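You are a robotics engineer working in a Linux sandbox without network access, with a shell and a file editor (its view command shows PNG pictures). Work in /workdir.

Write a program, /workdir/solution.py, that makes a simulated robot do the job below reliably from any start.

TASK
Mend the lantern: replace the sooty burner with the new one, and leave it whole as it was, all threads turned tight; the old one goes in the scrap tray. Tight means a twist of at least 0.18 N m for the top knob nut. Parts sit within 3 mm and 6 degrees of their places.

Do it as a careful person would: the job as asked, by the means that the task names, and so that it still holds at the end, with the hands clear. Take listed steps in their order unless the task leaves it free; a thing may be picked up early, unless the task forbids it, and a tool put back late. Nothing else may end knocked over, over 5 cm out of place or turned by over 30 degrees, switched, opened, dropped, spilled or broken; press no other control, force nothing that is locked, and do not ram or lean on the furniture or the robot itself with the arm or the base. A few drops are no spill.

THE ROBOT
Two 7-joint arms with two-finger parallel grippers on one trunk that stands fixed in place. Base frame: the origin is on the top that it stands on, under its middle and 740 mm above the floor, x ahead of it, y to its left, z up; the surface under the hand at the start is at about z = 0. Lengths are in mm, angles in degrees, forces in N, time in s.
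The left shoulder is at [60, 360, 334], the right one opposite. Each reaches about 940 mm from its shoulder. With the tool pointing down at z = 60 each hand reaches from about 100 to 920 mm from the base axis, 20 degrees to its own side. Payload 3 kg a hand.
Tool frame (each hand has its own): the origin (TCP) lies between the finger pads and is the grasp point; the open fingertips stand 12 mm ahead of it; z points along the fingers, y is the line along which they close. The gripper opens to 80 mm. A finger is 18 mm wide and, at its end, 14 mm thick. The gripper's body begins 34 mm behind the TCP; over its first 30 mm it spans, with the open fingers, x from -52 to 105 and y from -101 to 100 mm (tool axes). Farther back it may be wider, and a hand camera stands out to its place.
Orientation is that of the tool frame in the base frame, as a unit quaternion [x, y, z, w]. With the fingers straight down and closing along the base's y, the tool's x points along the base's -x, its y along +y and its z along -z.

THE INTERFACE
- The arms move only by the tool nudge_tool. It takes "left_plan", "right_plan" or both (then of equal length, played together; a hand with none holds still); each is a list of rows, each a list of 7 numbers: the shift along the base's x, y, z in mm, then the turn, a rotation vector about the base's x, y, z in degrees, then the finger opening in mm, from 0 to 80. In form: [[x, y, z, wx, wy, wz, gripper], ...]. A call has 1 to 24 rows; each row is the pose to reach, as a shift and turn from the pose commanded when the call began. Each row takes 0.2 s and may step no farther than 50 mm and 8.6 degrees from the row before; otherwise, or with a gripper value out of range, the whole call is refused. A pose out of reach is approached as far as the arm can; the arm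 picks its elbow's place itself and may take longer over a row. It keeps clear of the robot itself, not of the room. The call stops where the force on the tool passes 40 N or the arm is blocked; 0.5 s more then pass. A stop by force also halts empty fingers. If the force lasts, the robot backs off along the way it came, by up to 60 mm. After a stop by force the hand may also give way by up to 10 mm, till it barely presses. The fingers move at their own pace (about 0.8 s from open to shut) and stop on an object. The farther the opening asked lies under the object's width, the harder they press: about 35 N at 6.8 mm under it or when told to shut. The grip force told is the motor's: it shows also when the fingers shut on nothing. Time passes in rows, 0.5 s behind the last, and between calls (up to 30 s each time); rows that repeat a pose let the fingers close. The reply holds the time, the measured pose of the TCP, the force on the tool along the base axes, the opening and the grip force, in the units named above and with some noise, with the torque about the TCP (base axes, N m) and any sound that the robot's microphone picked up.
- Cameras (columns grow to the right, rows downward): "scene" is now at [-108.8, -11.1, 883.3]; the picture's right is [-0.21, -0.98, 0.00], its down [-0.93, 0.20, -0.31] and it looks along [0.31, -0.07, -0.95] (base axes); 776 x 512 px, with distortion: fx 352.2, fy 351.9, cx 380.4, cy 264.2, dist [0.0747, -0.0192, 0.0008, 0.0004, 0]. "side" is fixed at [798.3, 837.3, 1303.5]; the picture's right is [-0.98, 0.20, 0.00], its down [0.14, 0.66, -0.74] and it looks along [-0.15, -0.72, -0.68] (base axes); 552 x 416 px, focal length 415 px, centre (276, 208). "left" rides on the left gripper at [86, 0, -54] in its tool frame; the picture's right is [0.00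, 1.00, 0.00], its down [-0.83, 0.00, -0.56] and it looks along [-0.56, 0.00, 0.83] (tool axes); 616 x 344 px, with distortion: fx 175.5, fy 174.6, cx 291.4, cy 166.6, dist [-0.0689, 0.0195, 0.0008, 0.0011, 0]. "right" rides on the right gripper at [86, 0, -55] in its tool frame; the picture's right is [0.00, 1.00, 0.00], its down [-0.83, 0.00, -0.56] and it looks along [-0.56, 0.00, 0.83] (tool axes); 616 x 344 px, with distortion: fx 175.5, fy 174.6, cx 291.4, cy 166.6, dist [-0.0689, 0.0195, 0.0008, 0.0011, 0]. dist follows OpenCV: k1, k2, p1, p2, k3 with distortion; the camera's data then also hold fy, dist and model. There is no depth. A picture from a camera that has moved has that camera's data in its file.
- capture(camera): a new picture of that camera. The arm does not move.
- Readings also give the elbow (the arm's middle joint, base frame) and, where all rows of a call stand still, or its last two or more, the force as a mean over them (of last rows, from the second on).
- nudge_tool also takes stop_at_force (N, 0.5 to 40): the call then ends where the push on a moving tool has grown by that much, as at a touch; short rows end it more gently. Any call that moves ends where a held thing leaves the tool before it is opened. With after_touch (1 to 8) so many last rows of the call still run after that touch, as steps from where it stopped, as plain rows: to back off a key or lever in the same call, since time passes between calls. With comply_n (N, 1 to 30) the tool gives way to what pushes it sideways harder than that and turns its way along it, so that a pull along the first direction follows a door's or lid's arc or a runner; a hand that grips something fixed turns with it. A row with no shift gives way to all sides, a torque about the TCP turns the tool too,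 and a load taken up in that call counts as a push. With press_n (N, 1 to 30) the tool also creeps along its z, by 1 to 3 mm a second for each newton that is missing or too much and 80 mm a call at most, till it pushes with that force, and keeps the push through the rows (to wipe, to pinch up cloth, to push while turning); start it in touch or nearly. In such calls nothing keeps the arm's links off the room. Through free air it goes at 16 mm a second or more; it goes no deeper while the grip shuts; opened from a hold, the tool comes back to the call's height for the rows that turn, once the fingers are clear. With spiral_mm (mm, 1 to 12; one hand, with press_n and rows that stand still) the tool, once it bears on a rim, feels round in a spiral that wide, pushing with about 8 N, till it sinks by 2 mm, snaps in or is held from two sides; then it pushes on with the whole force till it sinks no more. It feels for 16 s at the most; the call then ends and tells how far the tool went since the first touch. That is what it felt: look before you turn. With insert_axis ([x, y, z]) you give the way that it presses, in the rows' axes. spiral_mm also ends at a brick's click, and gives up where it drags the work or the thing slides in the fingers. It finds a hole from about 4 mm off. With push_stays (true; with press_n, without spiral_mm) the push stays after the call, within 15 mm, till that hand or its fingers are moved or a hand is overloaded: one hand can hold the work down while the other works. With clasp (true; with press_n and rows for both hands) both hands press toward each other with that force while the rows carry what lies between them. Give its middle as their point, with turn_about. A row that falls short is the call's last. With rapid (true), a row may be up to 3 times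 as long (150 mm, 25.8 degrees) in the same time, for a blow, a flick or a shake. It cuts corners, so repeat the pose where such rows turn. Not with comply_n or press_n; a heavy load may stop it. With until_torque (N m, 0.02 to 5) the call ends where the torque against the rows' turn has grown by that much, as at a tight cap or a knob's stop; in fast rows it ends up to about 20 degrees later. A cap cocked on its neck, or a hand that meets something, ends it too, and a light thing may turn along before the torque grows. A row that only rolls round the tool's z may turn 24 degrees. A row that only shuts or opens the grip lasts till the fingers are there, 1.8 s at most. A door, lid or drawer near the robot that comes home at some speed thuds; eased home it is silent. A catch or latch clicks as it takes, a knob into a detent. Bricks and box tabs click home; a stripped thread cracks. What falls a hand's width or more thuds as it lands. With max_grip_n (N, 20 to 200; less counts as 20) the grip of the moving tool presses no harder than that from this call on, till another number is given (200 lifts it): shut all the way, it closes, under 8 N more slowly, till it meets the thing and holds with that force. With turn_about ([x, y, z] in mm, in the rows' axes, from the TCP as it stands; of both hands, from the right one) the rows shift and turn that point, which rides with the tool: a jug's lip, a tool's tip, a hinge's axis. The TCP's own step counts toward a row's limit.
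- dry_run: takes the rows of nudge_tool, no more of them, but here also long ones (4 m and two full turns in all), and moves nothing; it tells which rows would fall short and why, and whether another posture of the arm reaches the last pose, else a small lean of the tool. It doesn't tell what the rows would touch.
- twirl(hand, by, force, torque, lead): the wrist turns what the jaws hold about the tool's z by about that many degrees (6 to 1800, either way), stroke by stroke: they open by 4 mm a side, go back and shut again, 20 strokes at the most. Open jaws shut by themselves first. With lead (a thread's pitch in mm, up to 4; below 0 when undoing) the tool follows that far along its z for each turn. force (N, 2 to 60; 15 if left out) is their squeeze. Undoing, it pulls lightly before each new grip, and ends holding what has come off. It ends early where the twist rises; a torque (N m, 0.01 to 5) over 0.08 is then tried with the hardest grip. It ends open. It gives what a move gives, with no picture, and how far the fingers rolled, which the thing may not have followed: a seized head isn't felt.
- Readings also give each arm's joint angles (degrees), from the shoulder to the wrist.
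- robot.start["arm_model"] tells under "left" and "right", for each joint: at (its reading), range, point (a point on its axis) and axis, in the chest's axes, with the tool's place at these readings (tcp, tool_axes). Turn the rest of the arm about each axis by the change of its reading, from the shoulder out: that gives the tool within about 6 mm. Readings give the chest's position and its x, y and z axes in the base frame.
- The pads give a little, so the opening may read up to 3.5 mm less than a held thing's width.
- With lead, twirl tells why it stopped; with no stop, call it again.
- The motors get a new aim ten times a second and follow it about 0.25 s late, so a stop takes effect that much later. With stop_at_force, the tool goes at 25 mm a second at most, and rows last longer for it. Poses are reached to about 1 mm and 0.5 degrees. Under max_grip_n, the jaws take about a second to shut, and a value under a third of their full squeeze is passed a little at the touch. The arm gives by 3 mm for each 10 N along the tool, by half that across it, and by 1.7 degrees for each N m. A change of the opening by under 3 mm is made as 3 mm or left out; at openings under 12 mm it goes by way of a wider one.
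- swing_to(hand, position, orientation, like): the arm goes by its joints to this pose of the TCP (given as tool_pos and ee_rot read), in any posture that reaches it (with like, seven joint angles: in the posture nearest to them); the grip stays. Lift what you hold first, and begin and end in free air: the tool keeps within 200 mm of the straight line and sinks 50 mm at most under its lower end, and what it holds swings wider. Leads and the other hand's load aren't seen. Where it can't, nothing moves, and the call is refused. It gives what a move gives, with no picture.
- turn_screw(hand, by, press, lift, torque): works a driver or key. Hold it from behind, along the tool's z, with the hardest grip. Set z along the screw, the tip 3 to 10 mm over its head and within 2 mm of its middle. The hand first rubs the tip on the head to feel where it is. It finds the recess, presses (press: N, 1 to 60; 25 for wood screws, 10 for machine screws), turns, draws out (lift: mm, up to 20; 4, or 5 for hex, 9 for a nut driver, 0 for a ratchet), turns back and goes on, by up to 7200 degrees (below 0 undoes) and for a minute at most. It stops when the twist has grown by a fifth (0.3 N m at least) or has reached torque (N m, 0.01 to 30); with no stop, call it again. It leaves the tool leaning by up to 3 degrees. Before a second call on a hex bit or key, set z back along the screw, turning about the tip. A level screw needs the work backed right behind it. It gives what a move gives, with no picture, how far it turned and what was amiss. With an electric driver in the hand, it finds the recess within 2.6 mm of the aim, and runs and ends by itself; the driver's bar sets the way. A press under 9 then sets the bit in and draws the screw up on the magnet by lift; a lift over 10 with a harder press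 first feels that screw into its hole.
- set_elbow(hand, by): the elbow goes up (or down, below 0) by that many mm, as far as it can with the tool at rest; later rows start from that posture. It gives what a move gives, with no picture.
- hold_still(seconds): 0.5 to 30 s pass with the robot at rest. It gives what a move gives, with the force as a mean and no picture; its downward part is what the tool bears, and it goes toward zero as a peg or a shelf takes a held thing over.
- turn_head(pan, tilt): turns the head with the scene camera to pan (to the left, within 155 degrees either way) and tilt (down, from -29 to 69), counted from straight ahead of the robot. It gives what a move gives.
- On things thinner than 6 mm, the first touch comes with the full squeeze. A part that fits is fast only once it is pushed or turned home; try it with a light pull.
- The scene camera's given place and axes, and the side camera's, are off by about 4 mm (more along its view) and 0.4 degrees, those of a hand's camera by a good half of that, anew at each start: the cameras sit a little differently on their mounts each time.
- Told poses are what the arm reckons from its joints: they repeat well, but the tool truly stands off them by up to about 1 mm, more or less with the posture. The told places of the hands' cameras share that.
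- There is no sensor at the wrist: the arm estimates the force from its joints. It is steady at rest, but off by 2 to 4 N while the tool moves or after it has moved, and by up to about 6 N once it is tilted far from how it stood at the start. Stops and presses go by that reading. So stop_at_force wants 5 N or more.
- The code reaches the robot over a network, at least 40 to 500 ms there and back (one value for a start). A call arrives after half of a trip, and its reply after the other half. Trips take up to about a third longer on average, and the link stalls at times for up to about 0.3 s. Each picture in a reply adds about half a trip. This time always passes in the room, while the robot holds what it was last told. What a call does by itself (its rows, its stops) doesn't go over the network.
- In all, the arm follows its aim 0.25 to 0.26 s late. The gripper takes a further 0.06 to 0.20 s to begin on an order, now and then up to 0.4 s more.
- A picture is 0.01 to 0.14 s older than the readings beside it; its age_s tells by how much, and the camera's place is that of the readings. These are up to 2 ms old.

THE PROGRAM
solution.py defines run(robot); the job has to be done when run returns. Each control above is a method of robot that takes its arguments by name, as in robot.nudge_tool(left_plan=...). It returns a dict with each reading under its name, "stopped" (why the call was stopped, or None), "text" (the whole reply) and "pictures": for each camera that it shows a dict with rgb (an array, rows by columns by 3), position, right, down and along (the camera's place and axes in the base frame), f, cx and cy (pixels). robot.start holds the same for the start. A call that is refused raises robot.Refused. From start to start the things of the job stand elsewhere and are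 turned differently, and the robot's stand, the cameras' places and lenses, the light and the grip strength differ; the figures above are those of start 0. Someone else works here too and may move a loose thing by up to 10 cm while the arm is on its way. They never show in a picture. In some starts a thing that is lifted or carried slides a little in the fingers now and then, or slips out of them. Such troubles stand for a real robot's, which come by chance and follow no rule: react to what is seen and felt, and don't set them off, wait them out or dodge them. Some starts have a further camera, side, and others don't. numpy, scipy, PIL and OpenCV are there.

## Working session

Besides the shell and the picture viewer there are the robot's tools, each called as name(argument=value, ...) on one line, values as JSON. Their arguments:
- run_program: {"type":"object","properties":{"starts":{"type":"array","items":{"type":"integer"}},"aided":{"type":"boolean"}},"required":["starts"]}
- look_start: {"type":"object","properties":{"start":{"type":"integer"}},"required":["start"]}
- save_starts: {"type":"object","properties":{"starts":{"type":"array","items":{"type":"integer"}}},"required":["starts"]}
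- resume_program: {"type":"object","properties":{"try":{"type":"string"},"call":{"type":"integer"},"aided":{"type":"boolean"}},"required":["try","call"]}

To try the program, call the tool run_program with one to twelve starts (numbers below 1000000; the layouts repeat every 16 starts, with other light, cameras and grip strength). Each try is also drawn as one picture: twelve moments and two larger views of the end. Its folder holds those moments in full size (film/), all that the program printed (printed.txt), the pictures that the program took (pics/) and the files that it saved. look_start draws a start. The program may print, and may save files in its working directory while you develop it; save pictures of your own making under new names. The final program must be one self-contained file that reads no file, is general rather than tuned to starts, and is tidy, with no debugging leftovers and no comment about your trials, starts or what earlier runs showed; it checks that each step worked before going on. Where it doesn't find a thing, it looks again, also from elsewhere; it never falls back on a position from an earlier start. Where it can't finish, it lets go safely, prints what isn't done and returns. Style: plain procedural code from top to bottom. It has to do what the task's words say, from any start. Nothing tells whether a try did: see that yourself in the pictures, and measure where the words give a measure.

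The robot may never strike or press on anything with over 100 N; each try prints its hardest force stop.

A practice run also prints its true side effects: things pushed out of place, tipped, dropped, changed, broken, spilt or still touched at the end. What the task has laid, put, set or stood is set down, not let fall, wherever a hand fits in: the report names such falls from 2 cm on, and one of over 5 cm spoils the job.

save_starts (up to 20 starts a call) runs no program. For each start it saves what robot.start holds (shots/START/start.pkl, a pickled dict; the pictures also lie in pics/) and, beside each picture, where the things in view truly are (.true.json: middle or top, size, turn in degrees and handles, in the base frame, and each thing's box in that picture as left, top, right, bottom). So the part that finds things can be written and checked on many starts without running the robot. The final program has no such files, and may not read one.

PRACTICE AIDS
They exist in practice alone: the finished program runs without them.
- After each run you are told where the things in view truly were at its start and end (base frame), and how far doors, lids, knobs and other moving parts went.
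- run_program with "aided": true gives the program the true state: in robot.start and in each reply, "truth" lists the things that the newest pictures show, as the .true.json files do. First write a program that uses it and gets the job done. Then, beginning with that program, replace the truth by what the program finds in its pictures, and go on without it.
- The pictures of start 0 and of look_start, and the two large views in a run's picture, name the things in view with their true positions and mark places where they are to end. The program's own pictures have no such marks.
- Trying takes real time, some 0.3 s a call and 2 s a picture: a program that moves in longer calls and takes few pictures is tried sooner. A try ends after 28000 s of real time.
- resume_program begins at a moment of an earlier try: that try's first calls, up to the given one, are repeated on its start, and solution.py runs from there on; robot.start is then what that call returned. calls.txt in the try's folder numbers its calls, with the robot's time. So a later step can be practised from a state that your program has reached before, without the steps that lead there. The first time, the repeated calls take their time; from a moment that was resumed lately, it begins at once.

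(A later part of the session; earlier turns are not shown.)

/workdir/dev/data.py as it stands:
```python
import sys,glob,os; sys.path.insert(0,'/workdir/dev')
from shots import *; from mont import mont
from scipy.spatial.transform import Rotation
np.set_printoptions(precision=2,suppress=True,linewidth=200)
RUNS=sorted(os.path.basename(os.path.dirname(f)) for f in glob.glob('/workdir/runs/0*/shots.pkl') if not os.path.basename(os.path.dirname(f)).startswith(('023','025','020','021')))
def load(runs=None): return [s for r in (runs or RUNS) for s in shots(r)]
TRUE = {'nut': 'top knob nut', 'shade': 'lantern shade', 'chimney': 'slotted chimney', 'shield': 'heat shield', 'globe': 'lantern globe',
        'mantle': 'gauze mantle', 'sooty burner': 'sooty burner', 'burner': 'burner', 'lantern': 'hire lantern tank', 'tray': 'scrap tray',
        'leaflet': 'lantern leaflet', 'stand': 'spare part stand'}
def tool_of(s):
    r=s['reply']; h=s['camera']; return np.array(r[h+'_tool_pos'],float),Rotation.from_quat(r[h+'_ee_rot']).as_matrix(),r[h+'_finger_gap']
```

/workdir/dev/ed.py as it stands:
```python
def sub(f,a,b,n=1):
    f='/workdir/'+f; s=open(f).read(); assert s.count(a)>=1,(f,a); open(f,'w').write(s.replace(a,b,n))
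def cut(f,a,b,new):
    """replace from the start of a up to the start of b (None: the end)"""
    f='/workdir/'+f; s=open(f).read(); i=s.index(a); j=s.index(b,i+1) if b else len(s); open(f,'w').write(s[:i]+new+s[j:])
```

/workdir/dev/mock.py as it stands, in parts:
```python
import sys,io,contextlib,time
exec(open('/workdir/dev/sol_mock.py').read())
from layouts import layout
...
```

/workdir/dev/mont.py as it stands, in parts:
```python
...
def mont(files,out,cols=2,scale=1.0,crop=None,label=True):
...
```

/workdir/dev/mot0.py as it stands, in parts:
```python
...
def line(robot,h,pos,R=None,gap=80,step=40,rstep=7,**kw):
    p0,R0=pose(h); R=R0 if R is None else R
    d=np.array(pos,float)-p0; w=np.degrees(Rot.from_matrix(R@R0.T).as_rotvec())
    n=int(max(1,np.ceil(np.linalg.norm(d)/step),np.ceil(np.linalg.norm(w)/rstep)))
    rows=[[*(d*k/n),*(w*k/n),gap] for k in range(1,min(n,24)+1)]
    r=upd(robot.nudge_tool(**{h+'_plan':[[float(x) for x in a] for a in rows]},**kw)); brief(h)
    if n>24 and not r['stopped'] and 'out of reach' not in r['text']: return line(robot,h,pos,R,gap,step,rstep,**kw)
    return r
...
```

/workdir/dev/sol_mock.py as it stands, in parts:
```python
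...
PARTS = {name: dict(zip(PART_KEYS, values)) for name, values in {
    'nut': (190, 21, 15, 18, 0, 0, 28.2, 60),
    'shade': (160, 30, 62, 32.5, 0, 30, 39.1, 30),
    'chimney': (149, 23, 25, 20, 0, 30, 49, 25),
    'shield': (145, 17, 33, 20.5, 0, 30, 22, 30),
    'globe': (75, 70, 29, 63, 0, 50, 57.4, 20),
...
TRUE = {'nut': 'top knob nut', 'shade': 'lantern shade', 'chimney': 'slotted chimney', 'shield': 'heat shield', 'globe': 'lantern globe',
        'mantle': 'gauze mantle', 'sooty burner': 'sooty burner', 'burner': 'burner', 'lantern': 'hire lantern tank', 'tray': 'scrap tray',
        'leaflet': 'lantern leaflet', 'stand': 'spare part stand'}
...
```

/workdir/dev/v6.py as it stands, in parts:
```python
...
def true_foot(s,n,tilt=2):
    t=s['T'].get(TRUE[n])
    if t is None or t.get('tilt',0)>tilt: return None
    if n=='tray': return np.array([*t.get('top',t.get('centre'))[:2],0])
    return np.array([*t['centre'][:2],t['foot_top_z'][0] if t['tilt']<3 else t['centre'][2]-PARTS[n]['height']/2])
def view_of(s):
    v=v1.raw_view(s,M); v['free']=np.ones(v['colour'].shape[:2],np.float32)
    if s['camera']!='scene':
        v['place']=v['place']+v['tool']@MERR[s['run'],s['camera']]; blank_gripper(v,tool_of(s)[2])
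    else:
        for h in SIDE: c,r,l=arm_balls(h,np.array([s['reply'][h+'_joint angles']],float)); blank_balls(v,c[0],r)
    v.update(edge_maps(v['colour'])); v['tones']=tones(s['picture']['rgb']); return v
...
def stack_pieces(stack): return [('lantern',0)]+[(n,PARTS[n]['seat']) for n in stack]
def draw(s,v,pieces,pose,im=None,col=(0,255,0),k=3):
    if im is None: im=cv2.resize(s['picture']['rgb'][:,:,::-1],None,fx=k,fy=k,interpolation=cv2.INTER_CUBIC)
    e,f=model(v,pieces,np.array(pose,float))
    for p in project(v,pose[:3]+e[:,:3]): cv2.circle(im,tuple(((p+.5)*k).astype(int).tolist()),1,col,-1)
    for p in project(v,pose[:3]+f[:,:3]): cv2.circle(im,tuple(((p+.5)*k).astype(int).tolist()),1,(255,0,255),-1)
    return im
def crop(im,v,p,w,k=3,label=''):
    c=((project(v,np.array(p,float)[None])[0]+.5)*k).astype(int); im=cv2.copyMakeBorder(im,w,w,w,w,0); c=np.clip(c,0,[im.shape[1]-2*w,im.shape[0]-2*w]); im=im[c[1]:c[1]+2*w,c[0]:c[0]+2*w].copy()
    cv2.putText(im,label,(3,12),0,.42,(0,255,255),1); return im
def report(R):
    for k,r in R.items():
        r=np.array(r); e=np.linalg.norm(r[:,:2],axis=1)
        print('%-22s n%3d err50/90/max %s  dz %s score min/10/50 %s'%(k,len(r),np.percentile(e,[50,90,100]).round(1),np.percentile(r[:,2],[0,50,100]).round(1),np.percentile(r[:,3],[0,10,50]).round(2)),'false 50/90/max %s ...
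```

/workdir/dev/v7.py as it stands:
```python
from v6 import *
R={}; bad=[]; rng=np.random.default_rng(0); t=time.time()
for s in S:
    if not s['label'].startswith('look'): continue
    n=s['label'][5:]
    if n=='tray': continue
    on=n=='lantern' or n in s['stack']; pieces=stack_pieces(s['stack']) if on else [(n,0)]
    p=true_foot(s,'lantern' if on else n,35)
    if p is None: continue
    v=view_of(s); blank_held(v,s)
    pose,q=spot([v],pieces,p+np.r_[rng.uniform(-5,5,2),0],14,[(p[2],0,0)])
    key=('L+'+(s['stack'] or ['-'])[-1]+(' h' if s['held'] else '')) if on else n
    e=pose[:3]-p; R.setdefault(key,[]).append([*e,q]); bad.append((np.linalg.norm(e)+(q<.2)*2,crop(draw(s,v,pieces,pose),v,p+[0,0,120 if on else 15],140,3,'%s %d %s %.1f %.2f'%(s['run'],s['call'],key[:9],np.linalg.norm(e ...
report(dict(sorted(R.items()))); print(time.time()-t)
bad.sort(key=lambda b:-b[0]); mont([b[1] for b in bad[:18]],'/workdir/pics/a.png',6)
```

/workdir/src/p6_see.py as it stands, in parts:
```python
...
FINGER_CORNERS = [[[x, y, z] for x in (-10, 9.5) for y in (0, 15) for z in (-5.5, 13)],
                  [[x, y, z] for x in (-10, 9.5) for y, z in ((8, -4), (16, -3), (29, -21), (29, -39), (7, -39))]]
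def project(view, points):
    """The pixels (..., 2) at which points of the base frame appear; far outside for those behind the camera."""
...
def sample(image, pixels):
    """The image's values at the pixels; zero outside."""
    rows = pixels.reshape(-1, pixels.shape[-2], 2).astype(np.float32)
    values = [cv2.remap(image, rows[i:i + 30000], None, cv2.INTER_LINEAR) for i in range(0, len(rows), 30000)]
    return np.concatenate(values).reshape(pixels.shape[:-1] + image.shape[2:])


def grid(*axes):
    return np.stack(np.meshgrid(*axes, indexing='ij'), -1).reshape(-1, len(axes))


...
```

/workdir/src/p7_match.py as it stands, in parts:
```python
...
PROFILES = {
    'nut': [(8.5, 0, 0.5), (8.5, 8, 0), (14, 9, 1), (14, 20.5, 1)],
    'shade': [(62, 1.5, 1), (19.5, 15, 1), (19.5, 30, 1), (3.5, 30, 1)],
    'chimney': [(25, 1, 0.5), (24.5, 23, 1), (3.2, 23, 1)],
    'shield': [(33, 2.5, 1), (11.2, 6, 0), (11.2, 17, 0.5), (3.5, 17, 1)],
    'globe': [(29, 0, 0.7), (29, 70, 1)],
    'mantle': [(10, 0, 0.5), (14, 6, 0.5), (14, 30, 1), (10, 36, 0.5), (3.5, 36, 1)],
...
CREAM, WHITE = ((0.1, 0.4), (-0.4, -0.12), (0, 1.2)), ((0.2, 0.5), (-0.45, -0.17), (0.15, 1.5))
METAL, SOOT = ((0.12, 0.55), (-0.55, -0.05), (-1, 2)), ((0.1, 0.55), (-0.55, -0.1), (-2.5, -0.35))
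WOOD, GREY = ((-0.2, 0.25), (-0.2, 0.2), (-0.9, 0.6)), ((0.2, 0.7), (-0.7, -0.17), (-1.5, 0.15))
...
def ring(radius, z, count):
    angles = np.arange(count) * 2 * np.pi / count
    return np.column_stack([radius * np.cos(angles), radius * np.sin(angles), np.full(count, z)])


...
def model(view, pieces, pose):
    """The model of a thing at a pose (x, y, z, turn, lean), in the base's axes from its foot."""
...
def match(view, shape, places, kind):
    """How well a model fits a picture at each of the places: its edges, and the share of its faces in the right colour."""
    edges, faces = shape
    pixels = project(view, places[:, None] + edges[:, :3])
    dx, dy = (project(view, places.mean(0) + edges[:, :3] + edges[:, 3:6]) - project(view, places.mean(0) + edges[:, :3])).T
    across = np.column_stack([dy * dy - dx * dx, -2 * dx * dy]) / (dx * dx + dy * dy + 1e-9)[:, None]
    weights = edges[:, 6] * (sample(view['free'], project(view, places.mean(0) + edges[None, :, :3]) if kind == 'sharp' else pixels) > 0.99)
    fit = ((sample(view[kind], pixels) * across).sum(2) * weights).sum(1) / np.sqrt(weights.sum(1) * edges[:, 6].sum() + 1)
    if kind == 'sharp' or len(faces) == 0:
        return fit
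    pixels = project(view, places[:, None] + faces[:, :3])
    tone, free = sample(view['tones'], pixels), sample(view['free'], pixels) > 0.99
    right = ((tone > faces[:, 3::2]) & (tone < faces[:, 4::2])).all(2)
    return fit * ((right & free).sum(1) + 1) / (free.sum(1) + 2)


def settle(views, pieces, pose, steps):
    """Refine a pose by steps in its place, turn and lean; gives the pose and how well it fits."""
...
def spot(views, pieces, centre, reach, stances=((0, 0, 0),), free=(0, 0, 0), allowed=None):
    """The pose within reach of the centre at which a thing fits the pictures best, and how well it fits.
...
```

View /workdir/pics/a.png

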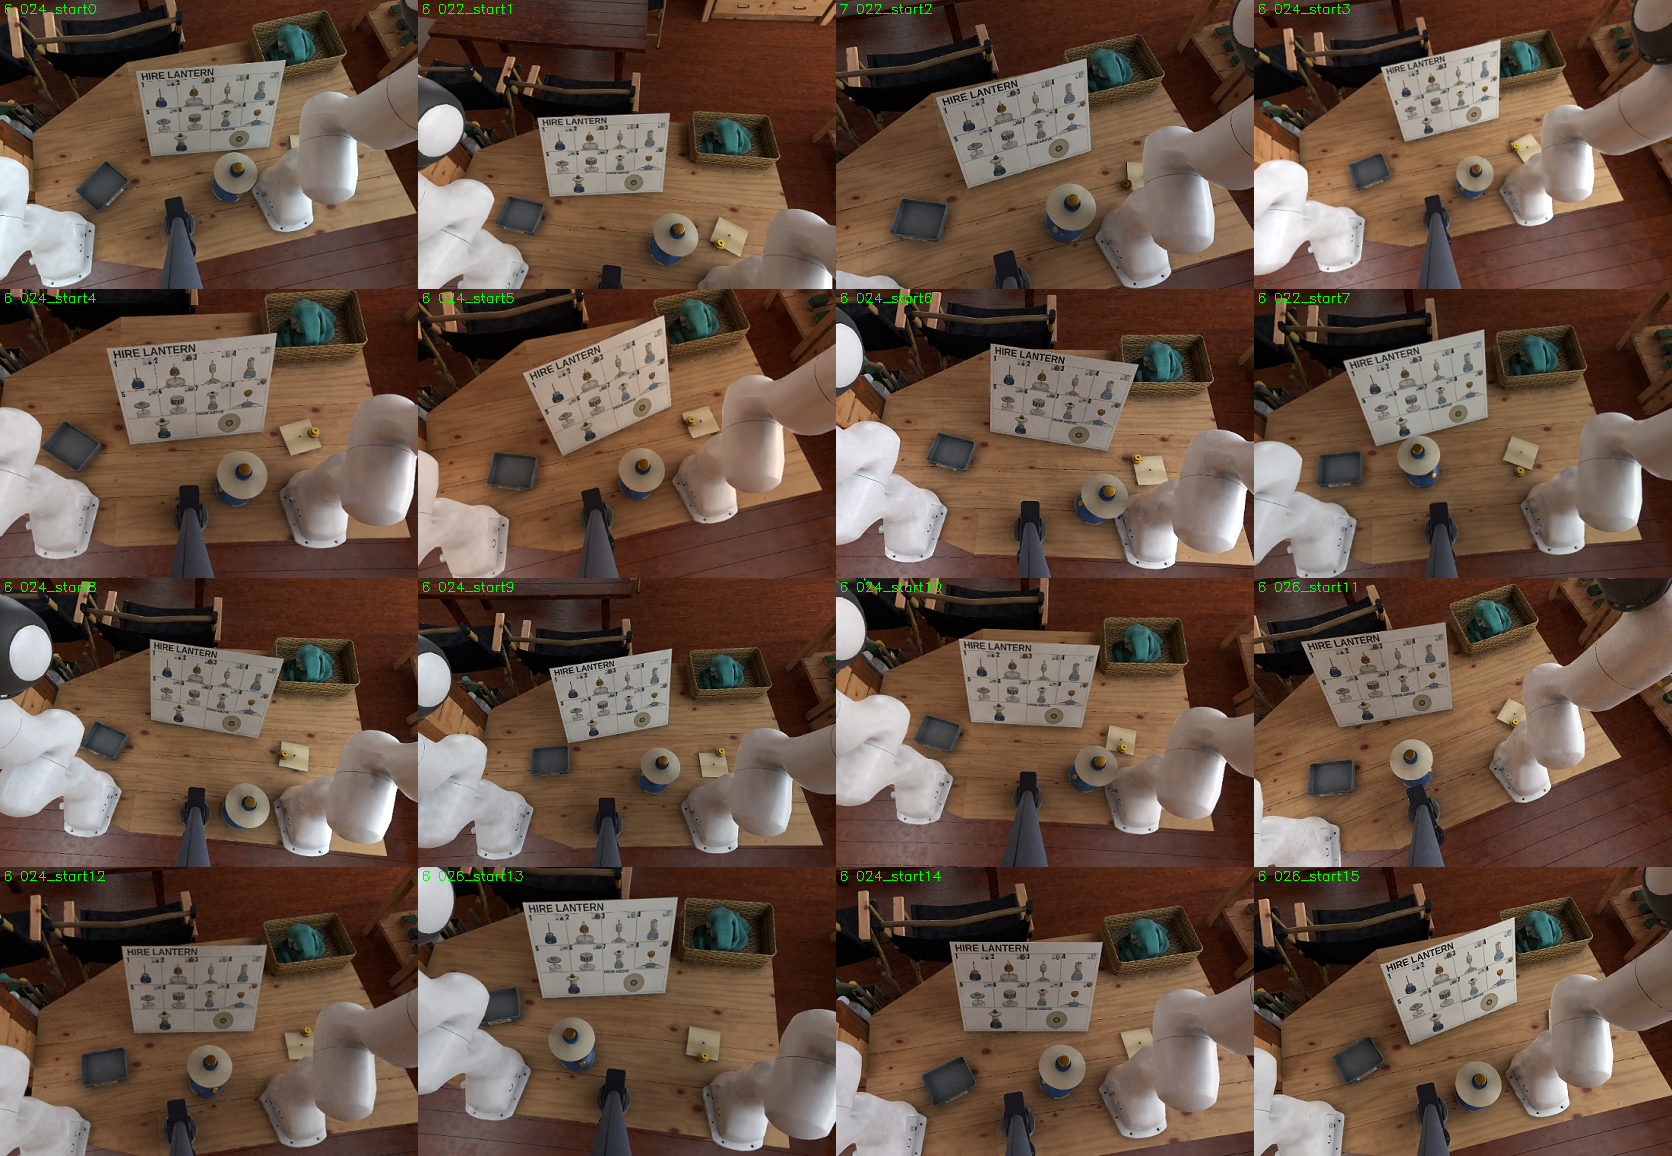

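```bash
cd /workdir; sed -i '/^def edge_maps/,$d' src/p6_see.py; cat >> src/p6_see.py <<'E'
def edge_maps(colour):
    """The direction in which the colour changes, as cosine and sine of twice its angle, weighted in three ways."""
    smooth = cv2.GaussianBlur(np.sqrt(colour + 0.05), (0, 0), 0.6)
    gx, gy = cv2.Scharr(smooth, -1, 1, 0) / 32, cv2.Scharr(smooth, -1, 0, 1) / 32
    doubled = np.dstack([(gx * gx - gy * gy).sum(2), (2 * gx * gy).sum(2)])
    strength = (gx * gx + gy * gy).sum(2, keepdims=True) + 0.02 ** 2
    return {'plain': doubled / strength, 'broad': cv2.GaussianBlur(doubled / strength, (0, 0), 1.2),
            'sharp': doubled / strength ** 0.75}


def tones(rgb):
    """Each pixel's blueness, redness and brightness as logarithms, counted from those of the table's wood."""
    red, green, blue = np.log(cv2.GaussianBlur(rgb.astype(np.float32), (0, 0), 0.8) + 2).transpose(2, 0, 1)
    tone = np.dstack([blue - green, red - green, green])
    wood = (np.abs(tone[..., 0] + 0.42) < 0.22) & (np.abs(tone[..., 1] - 0.33) < 0.17)
    return tone - (np.median(tone[wood], 0) if wood.mean() > 0.02 else np.float32([-0.36, 0.33, np.median(green)]))


def blank_out(view, points):
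    """Mark the part of the picture that a body with these corners hides."""
    cv2.fillConvexPoly(view['free'], cv2.convexHull(project(view, points).round().astype(np.int32)), 0)


def blank_gripper(view, gap):
    view['free'][int(view['cy'] + 0.77 * view['f']):] = 0
    for side in (1, -1):
        for corners in FINGER_CORNERS:
            blank_out(view, view['tcp'] + ((np.array(corners) + [0, gap / 2, 0]) * [1, side, 1]) @ view['tool'].T)


def blank_balls(view, centres, radii):
    around = ring(1, 0, 12) @ view['axes'].T
    for centre, radius in zip(centres, radii):
        if (centre - view['place']) @ view['axes'][:, 2] > radius + 20:
            blank_out(view, centre + radius * around)
E
cd dev; time python3 v7.py
```

```text
L+- h                  n 15 err50/90/max [1.3 4.1 9.2]  dz [0. 0. 0.] score min/10/50 [0.08 0.09 0.13] 
L+burner h             n 15 err50/90/max [0.9 2.  2.2]  dz [0. 0. 0.] score min/10/50 [0.4  0.43 0.49] 
L+chimney              n 17 err50/90/max [1.4 2.4 3.1]  dz [0. 0. 0.] score min/10/50 [0.27 0.45 0.59] 
L+chimney h            n 16 err50/90/max [1.4 1.9 2.7]  dz [0. 0. 0.] score min/10/50 [0.13 0.14 0.29] 
L+globe                n 16 err50/90/max [1.1 1.4 2. ]  dz [0. 0. 0.] score min/10/50 [0.38 0.5  0.58] 
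L+globe h              n 14 err50/90/max [1.1 3.2 3.7]  dz [0. 0. 0.] score min/10/50 [0.25 0.27 0.55] 
L+mantle               n 16 err50/90/max [0.6 1.2 1.4]  dz [0. 0. 0.] score min/10/50 [0.35 0.47 0.63] 
L+mantle h             n 15 err50/90/max [1.2 2.5 2.7]  dz [0. 0. 0.] score min/10/50 [0.1  0.11 0.14] 
L+nut                  n 21 err50/90/max [1.1 1.6 1.7]  dz [0. 0. 0.] score min/10/50 [0.67 0.7  0.74] 
L+shade                n 18 err50/90/max [0.9 1.4 1.6]  dz [0. 0. 0.] score min/10/50 [0.66 0.74 0.77] 
L+shade h              n 13 err50/90/max [0.8 1.4 1.7]  dz [0. 0. 0.] score min/10/50 [0.64 0.66 0.69] 
L+shield               n 16 err50/90/max [1.3 2.  2.5]  dz [0. 0. 0.] score min/10/50 [0.49 0.51 0.55] 
L+shield h             n 14 err50/90/max [1.2 2.1 2.3]  dz [0. 0. 0.] score min/10/50 [0.5  0.53 0.58] 
L+sooty burner         n 16 err50/90/max [0.5 1.3 2. ]  dz [0. 0. 0.] score min/10/50 [0.65 0.66 0.69] 
burner                 n 82 err50/90/max [0.6 1.1 4. ]  dz [0. 0. 0.] score min/10/50 [0.15 0.68 0.77] 
chimney                n 32 err50/90/max [ 0.8  1.5 12.5]  dz [0. 0. 0.] score min/10/50 [0.53 0.65 0.72] 
globe                  n 31 err50/90/max [0.6 1.  1.4]  dz [0. 0. 0.] score min/10/50 [0.59 0.61 0.72] 
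mantle                 n 31 err50/90/max [0.6 1.1 1.8]  dz [0. 0. 0.] score min/10/50 [0.77 0.79 0.83] 
nut                    n 33 err50/90/max [1.3 1.8 2.8]  dz [0. 0. 0.] score min/10/50 [0.57 0.68 0.74] 
shade                  n 34 err50/90/max [0.6 1.1 1.8]  dz [0. 0. 0.] score min/10/50 [0.88 0.88 0.89] 
shield                 n 33 err50/90/max [0.6 1.1 5.5]  dz [0. 0. 0.] score min/10/50 [0.49 0.66 0.73] 
sooty burner           n  2 err50/90/max [0.5 0.7 0.7]  dz [0. 0. 0.] score min/10/50 [0.78 0.78 0.78] 
35.84283781051636
real	0m42.522s
user	0m40.910s
sys	0m1.421s
```

View /workdir/pics/a.png

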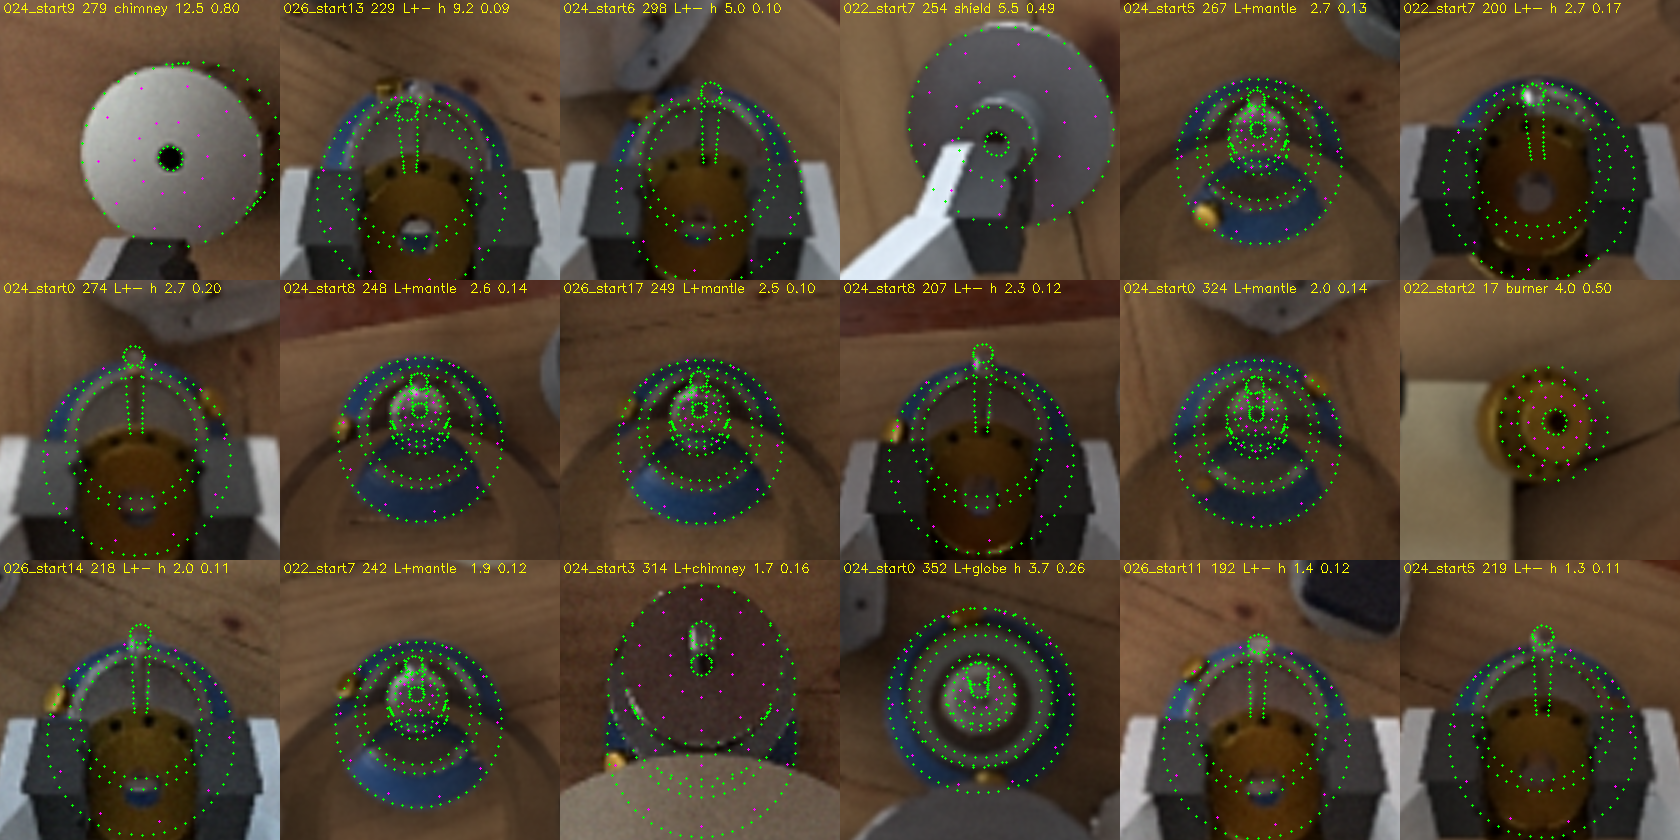

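```bash
cd /workdir; python3 - <<'E'
import sys; sys.path.insert(0,'/workdir/dev')
from ed import *
sub('dev/v6.py',"    if n=='tray': return","    if n=='lantern': a=np.radians(t['yaw']); return np.array([t['centre'][0]-np.cos(a),t['centre'][1]-np.sin(a),0])\n    if n=='tray': return")
sub('src/p7_match.py',"return fit * ((right & free).sum(1) + 1) / (free.sum(1) + 2)","return fit * (0.35 + 0.65 * ((right & free).sum(1) + 0.5) / (free.sum(1) + 1))")
sub('src/p7_match.py',"METAL, SOOT = ((0.12, 0.55), (-0.55, -0.05), (-1, 2))","METAL, SOOT = ((0.12, 0.55), (-0.55, 0.05), (-1.3, 2))")
E
cd dev; cat > v8.py <<'E'
from v6 import *
R={}; bad=[]; t=time.time(); X={}
for s in S:
    if not s['label'].startswith('held'): continue
    n=s['label'][5:]; p=true_foot(s,n,8)
    if p is None: continue
    v=view_of(s); hd=np.arctan2(v['tool'][0,1],-v['tool'][1,1]); h=np.array([np.cos(hd),np.sin(hd),0]); nom=v['tcp']+h*PARTS[n]['back']-[0,0,PARTS[n]['grip']]
    pose,q=spot([v],[(n,0)],nom,7,[(nom[2]+dz,0,0) for dz in (2,0,-2,-4,-6,-8,-10)],(1,0,0))
    e=pose[:3]-p; R.setdefault(n,[]).append([*e,q]); X.setdefault(n,[]).append([e@h,e@[-h[1],h[0],0],e[2],(p-nom)@h,(p-nom)@[-h[1],h[0],0],(p-nom)[2],s['T'][TRUE[n]]['tilt']])
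    bad.append((np.linalg.norm(e)+(q<.2)*2,crop(draw(s,v,[(n,0)],pose),v,p+[0,0,15],140,3,'%s %d %s %.1f %.2f'%(s['run'],s['call'],n[:9],np.linalg.norm(e),q))))
report(dict(sorted(R.items()))); print(time.time()-t)
for n,x in X.items(): x=np.array(x); print(n,'err mean',x[:,:3].mean(0),'sd',x[:,:3].std(0),'| true-nominal',np.median(x[:,3:],0),x[:,3:].min(0),x[:,3:].max(0))
bad.sort(key=lambda b:-b[0]); mont([b[1] for b in bad[:18]],'/workdir/pics/a.png',6)
E
time python3 v8.py
```

```text
burner                 n 15 err50/90/max [0.7 1.1 1.4]  dz [-5.6 -1.5  0.8] score min/10/50 [0.51 0.52 0.57] 
chimney                n 30 err50/90/max [0.9 1.4 2. ]  dz [-1.4 -0.1  2. ] score min/10/50 [0.55 0.56 0.64] 
globe                  n 31 err50/90/max [0.9 2.3 3.3]  dz [-12.8  -1.3   0.1] score min/10/50 [0.26 0.37 0.49] 
mantle                 n 31 err50/90/max [0.5 0.8 1.3]  dz [-1.4 -0.1  0.8] score min/10/50 [0.28 0.5  0.77] 
nut                    n 32 err50/90/max [2.3 3.7 6.3]  dz [-5.5 -1.4  1.7] score min/10/50 [0.27 0.37 0.53] 
shade                  n 34 err50/90/max [0.4 0.8 1.4]  dz [0.3 1.3 2.6] score min/10/50 [0.67 0.7  0.76] 
shield                 n 30 err50/90/max [0.7 1.1 1.4]  dz [-0.4  1.1  2.6] score min/10/50 [0.47 0.57 0.65] 
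sooty burner           n  1 err50/90/max [0.7 0.7 0.7]  dz [-1.3 -1.3 -1.3] score min/10/50 [0.52 0.52 0.52] 
18.85409140586853
nut err mean [-1.86  0.11 -1.39] sd [1.77 0.58 1.23] | true-nominal [ 0.13  0.04 -0.35  0.  ] [-2.01 -0.67 -4.05  0.  ] [3.39 0.51 0.41 1.  ]
shade err mean [ 0.21 -0.01  1.2 ] sd [0.47 0.31 0.52] | true-nominal [0.13 0.08 0.53 0.  ] [-1.74 -0.69 -9.03  0.  ] [3.86 0.67 1.71 1.  ]
chimney err mean [ 0.32 -0.1   0.14] sd [0.83 0.41 0.87] | true-nominal [ 0.01 -0.    0.01  0.  ] [-1.66 -0.74 -1.22  0.  ] [2.52 0.84 2.19 1.  ]
shield err mean [ 0.19 -0.08  1.11] sd [0.61 0.43 0.67] | true-nominal [-0.1   0.1  -0.25  0.  ] [-1.96 -0.55 -6.04  0.  ] [2.19 0.92 0.83 1.  ]
globe err mean [-0.25  0.05 -4.15] sd [1.11 0.79 3.87] | true-nominal [-0.19 -0.08  0.07  0.  ] [-2.08 -1.05 -1.01  0.  ] [1.28 0.63 0.76 1.  ]
mantle err mean [ 0.01 -0.11 -0.08] sd [0.4  0.44 0.42] | true-nominal [-0.23  0.1   0.03  0.  ] [-1.9  -0.75 -1.92  0.  ] [1.56 0.93 1.37 2.  ]
burner err mean [-0.08  0.02 -1.72] sd [0.49 0.61 1.62] | true-nominal [-0.18 -0.1  -0.2   0.  ] [-1.98 -0.78 -3.94  0.  ] [1.22 1.   0.52 1.  ]
sooty burner err mean [-0.37 -0.58 -1.26] sd [0. 0. 0.] | true-nominal [0.16 0.36 0.58 0.  ] [0.16 0.36 0.58 0.  ] [0.16 0.36 0.58 0.  ]
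real	0m25.076s
user	0m24.174s
sys	0m0.866s
```

View /workdir/pics/a.png

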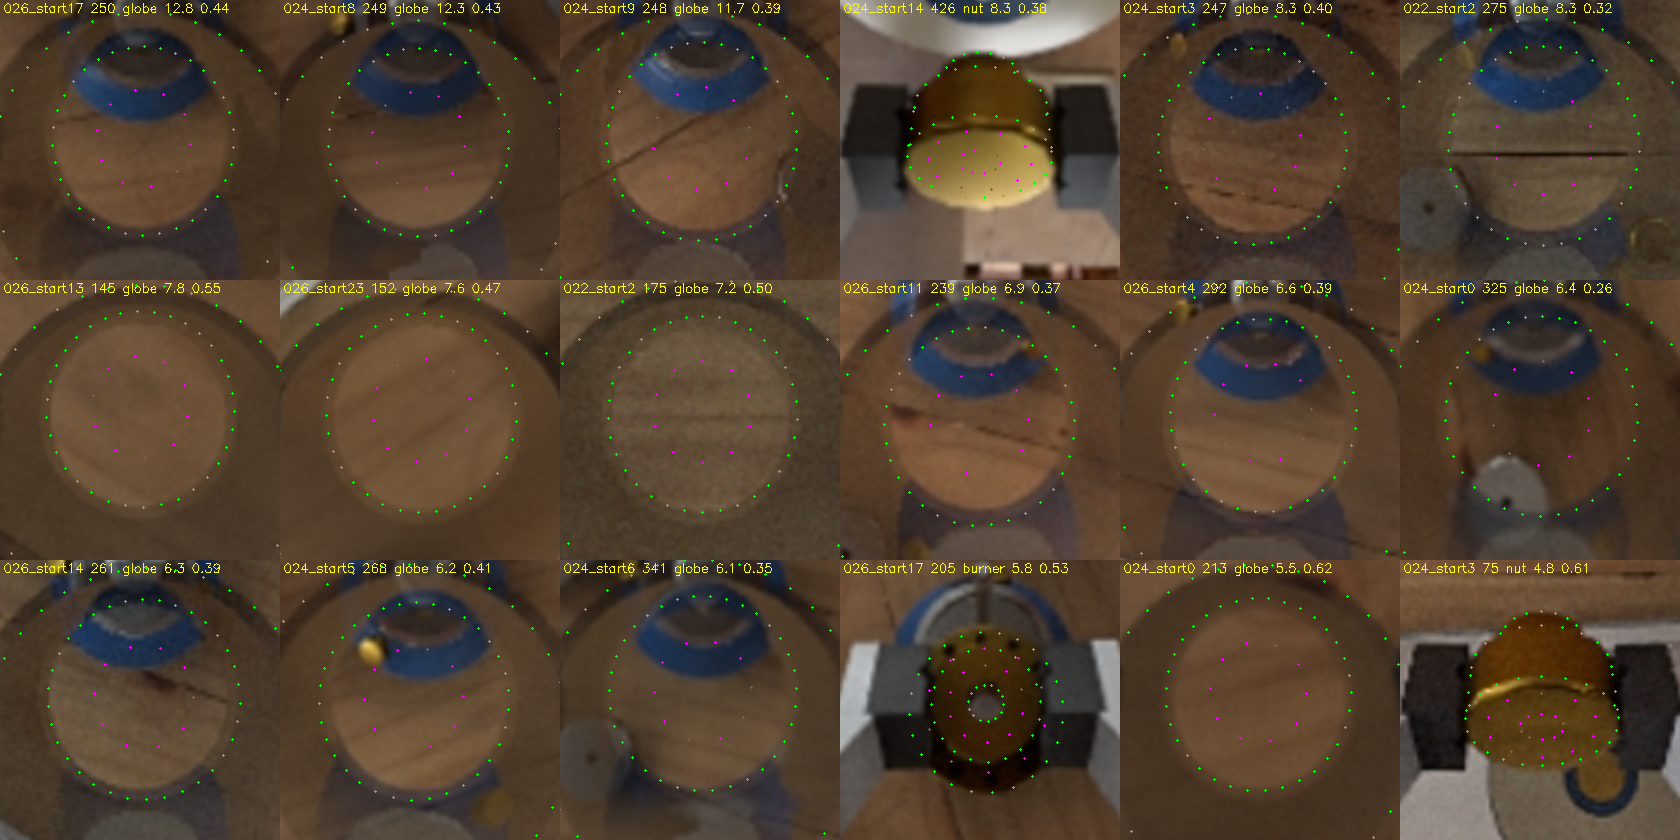

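```bash
cd /workdir; python3 - <<'E'
import sys; sys.path.insert(0,'/workdir/dev')
from ed import *
f='src/p7_match.py'
sub(f,"'globe': [(29, 0, 0.7), (29, 70, 1)]","'globe': [(27, 0, 0.7), (29, 0, 0.3), (29, 70, 1), (26.5, 70, 0.5)]")
sub(f,"(14, 9, 1), (14, 20.5, 1)]","(14, 9, 1), (14, 20, 0.5), (13, 21, 1)]")
E
cd dev; cat > v9.py <<'E'
from v6 import *
ACC={}; D=grid(np.arange(-2.5,2.6,.25),np.arange(-4,4.1,.5))
for s in S:
    if s['camera']=='scene': continue
    v=None
    for n in list(PARTS)+['lantern']:
        if n=='sooty burner': continue
        p=true_foot(s,n)
        if p is None or n in s['stack']: continue
        d=p-s['picture']['position']
        if np.linalg.norm(d)>(400 if n=='lantern' else 260) or d@s['picture']['along']<.6*np.linalg.norm(d) or (n=='lantern' and (len(s['stack'])>2 or s['held'] in ('burner','globe'))): continue
        v=v or view_of(s); pieces=stack_pieces(s['stack']) if n=='lantern' else [(n,0)]
        pose,q=settle([v],pieces,[*p,0,0],[.6,.6,0,0,0])
        if np.abs(pose[:3]-p).max()>2.2 or q<.3: continue
        E=model(v,pieces,pose)[0]; rr=np.hypot(E[:,0],E[:,1])
        for i,(r,z,w) in enumerate(PROFILES[n]):
            e=E[(abs(rr-r)<.01)&(abs(E[:,2]-z)<.01)&(E[:,5]==0)]
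            if not len(e): continue
            P=pose[:3]+e[:,:3]+D[:,None,:1]*(e[:,:3]*[1,1,0]/r)+D[:,None,1:]*[0,0,1]; px=project(v,P); dx,dy=(project(v,pose[:3]+e[:,:3]+e[:,3:6])-project(v,pose[:3]+e[:,:3])).T
            ac=np.c_[dy*dy-dx*dx,-2*dx*dy]/(dx*dx+dy*dy)[:,None]; fr=sample(v['free'],px)>.99
            A=ACC.setdefault((n,i),[0,0,0]); A[0]=A[0]+((sample(v['sharp'],px)*ac).sum(2)*fr).sum(1); A[1]=A[1]+fr.sum(1); A[2]=A[2]+((sample(v['plain'],px)*ac).sum(2)*fr).sum(1)
for (n,i),(a,w,b) in sorted(ACC.items()):
    m=a/np.maximum(w,1); k=m.argmax(); c=len(D)//2; line=np.flatnonzero(D[:,1]==0); j=line[m[line].argmax()]
    print(n,PROFILES[n][i],'n',w[c],'at %.2f plain %.2f'%(m[c],b[c]/max(w[c],1)),'best',D[k],'%.2f'%m[k],'| dr only',D[j,0],'%.2f'%m[j])
E
time python3 v9.py
```

```text
burner (16.7, 0, 0.5) n 551 at 0.30 plain 0.83 best [-0.25  0.  ] 0.31 | dr only -0.25 0.31
burner (16.7, 14, 1) n 2935 at 0.32 plain 0.83 best [-0.5  1. ] 0.33 | dr only -0.25 0.33
burner (11, 23.5, 0.5) n 2609 at 0.22 plain 0.60 best [0.25 0.  ] 0.23 | dr only 0.25 0.23
burner (3.5, 24, 1) n 1977 at 0.40 plain 0.88 best [-0.25  0.  ] 0.40 | dr only -0.25 0.40
chimney (25, 1, 0.5) n 1319 at 0.18 plain 0.60 best [-0.25  0.  ] 0.19 | dr only -0.25 0.19
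chimney (24.5, 23, 1) n 2574 at 0.31 plain 0.79 best [0. 0.] 0.31 | dr only 0.0 0.31
chimney (3.2, 23, 1) n 1391 at 0.40 plain 0.79 best [ 0.  -0.5] 0.41 | dr only 0.0 0.40
globe (27, 0, 0.7) n 2496 at 0.11 plain 0.49 best [-0.25 -4.  ] 0.12 | dr only -0.75 0.12
globe (29, 0, 0.3) n 2646 at 0.11 plain 0.52 best [-2.25 -4.  ] 0.12 | dr only -2.5 0.12
globe (29, 70, 1) n 2126 at 0.23 plain 0.74 best [-0.25  0.  ] 0.23 | dr only -0.25 0.23
globe (26.5, 70, 0.5) n 2110 at 0.09 plain 0.39 best [2.25 0.  ] 0.23 | dr only 2.25 0.23
lantern (55, 26, 1) n 5552 at 0.23 plain 0.72 best [0.25 4.  ] 0.25 | dr only 1.0 0.24
lantern (35, 81, 1) n 4702 at 0.31 plain 0.79 best [0. 0.] 0.31 | dr only 0.0 0.31
lantern (30, 81, 1) n 4141 at 0.29 plain 0.81 best [-0.25  0.  ] 0.30 | dr only -0.25 0.30
lantern (3, 198, 0.5) n 1162 at nan plain nan best [-2.5 -4. ] nan | dr only -2.5 nan
mantle (10, 0, 0.5) n 132 at 0.39 plain 0.95 best [2.  2.5] 0.39 | dr only 0.0 0.39
mantle (14, 6, 0.5) n 458 at 0.37 plain 0.90 best [0.25 0.  ] 0.37 | dr only 0.25 0.37
mantle (14, 30, 1) n 1770 at 0.34 plain 0.79 best [0. 0.] 0.34 | dr only 0.0 0.34
mantle (10, 36, 0.5) n 2042 at 0.29 plain 0.77 best [0. 0.] 0.29 | dr only 0.0 0.29
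mantle (3.5, 36, 1) n 1432 at 0.55 plain 0.95 best [0. 0.] 0.55 | dr only 0.0 0.55
nut (8.5, 0, 0.5) n 570 at 0.38 plain 0.86 best [0. 0.] 0.38 | dr only 0.0 0.38
nut (14, 9, 1) n 1121 at 0.26 plain 0.75 best [0. 0.] 0.26 | dr only 0.0 0.26
nut (14, 20, 0.5) n 1801 at 0.26 plain 0.69 best [-1.25  1.  ] 0.30 | dr only 0.0 0.26
nut (13, 21, 1) n 2153 at 0.30 plain 0.76 best [-0.25  0.  ] 0.30 | dr only -0.25 0.30
shade (62, 1.5, 1) n 5233 at 0.34 plain 0.89 best [0.25 1.  ] 0.38 | dr only 0.5 0.37
shade (19.5, 15, 1) n 1176 at 0.31 plain 0.87 best [0. 0.] 0.31 | dr only 0.0 0.31
shade (19.5, 30, 1) n 2266 at 0.39 plain 0.92 best [0. 0.] 0.39 | dr only 0.0 0.39
shade (3.5, 30, 1) n 1442 at 0.41 plain 0.94 best [0. 0.] 0.41 | dr only 0.0 0.41
shield (33, 2.5, 1) n 2972 at 0.30 plain 0.84 best [0.  0.5] 0.31 | dr only 0.25 0.30
shield (11.2, 17, 0.5) n 1490 at 0.15 plain 0.49 best [0.25 0.5 ] 0.16 | dr only 0.25 0.15
shield (3.5, 17, 1) n 1246 at 0.42 plain 0.89 best [ 0.  -0.5] 0.42 | dr only 0.0 0.42/workdir/dev/v9.py:20: RuntimeWarning: invalid value encountered in divide
  ac=np.c_[dy*dy-dx*dx,-2*dx*dy]/(dx*dx+dy*dy)[:,None]; fr=sample(v['free'],px)>.99

real	0m54.180s
user	0m46.743s
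sys	0m6.198s
```

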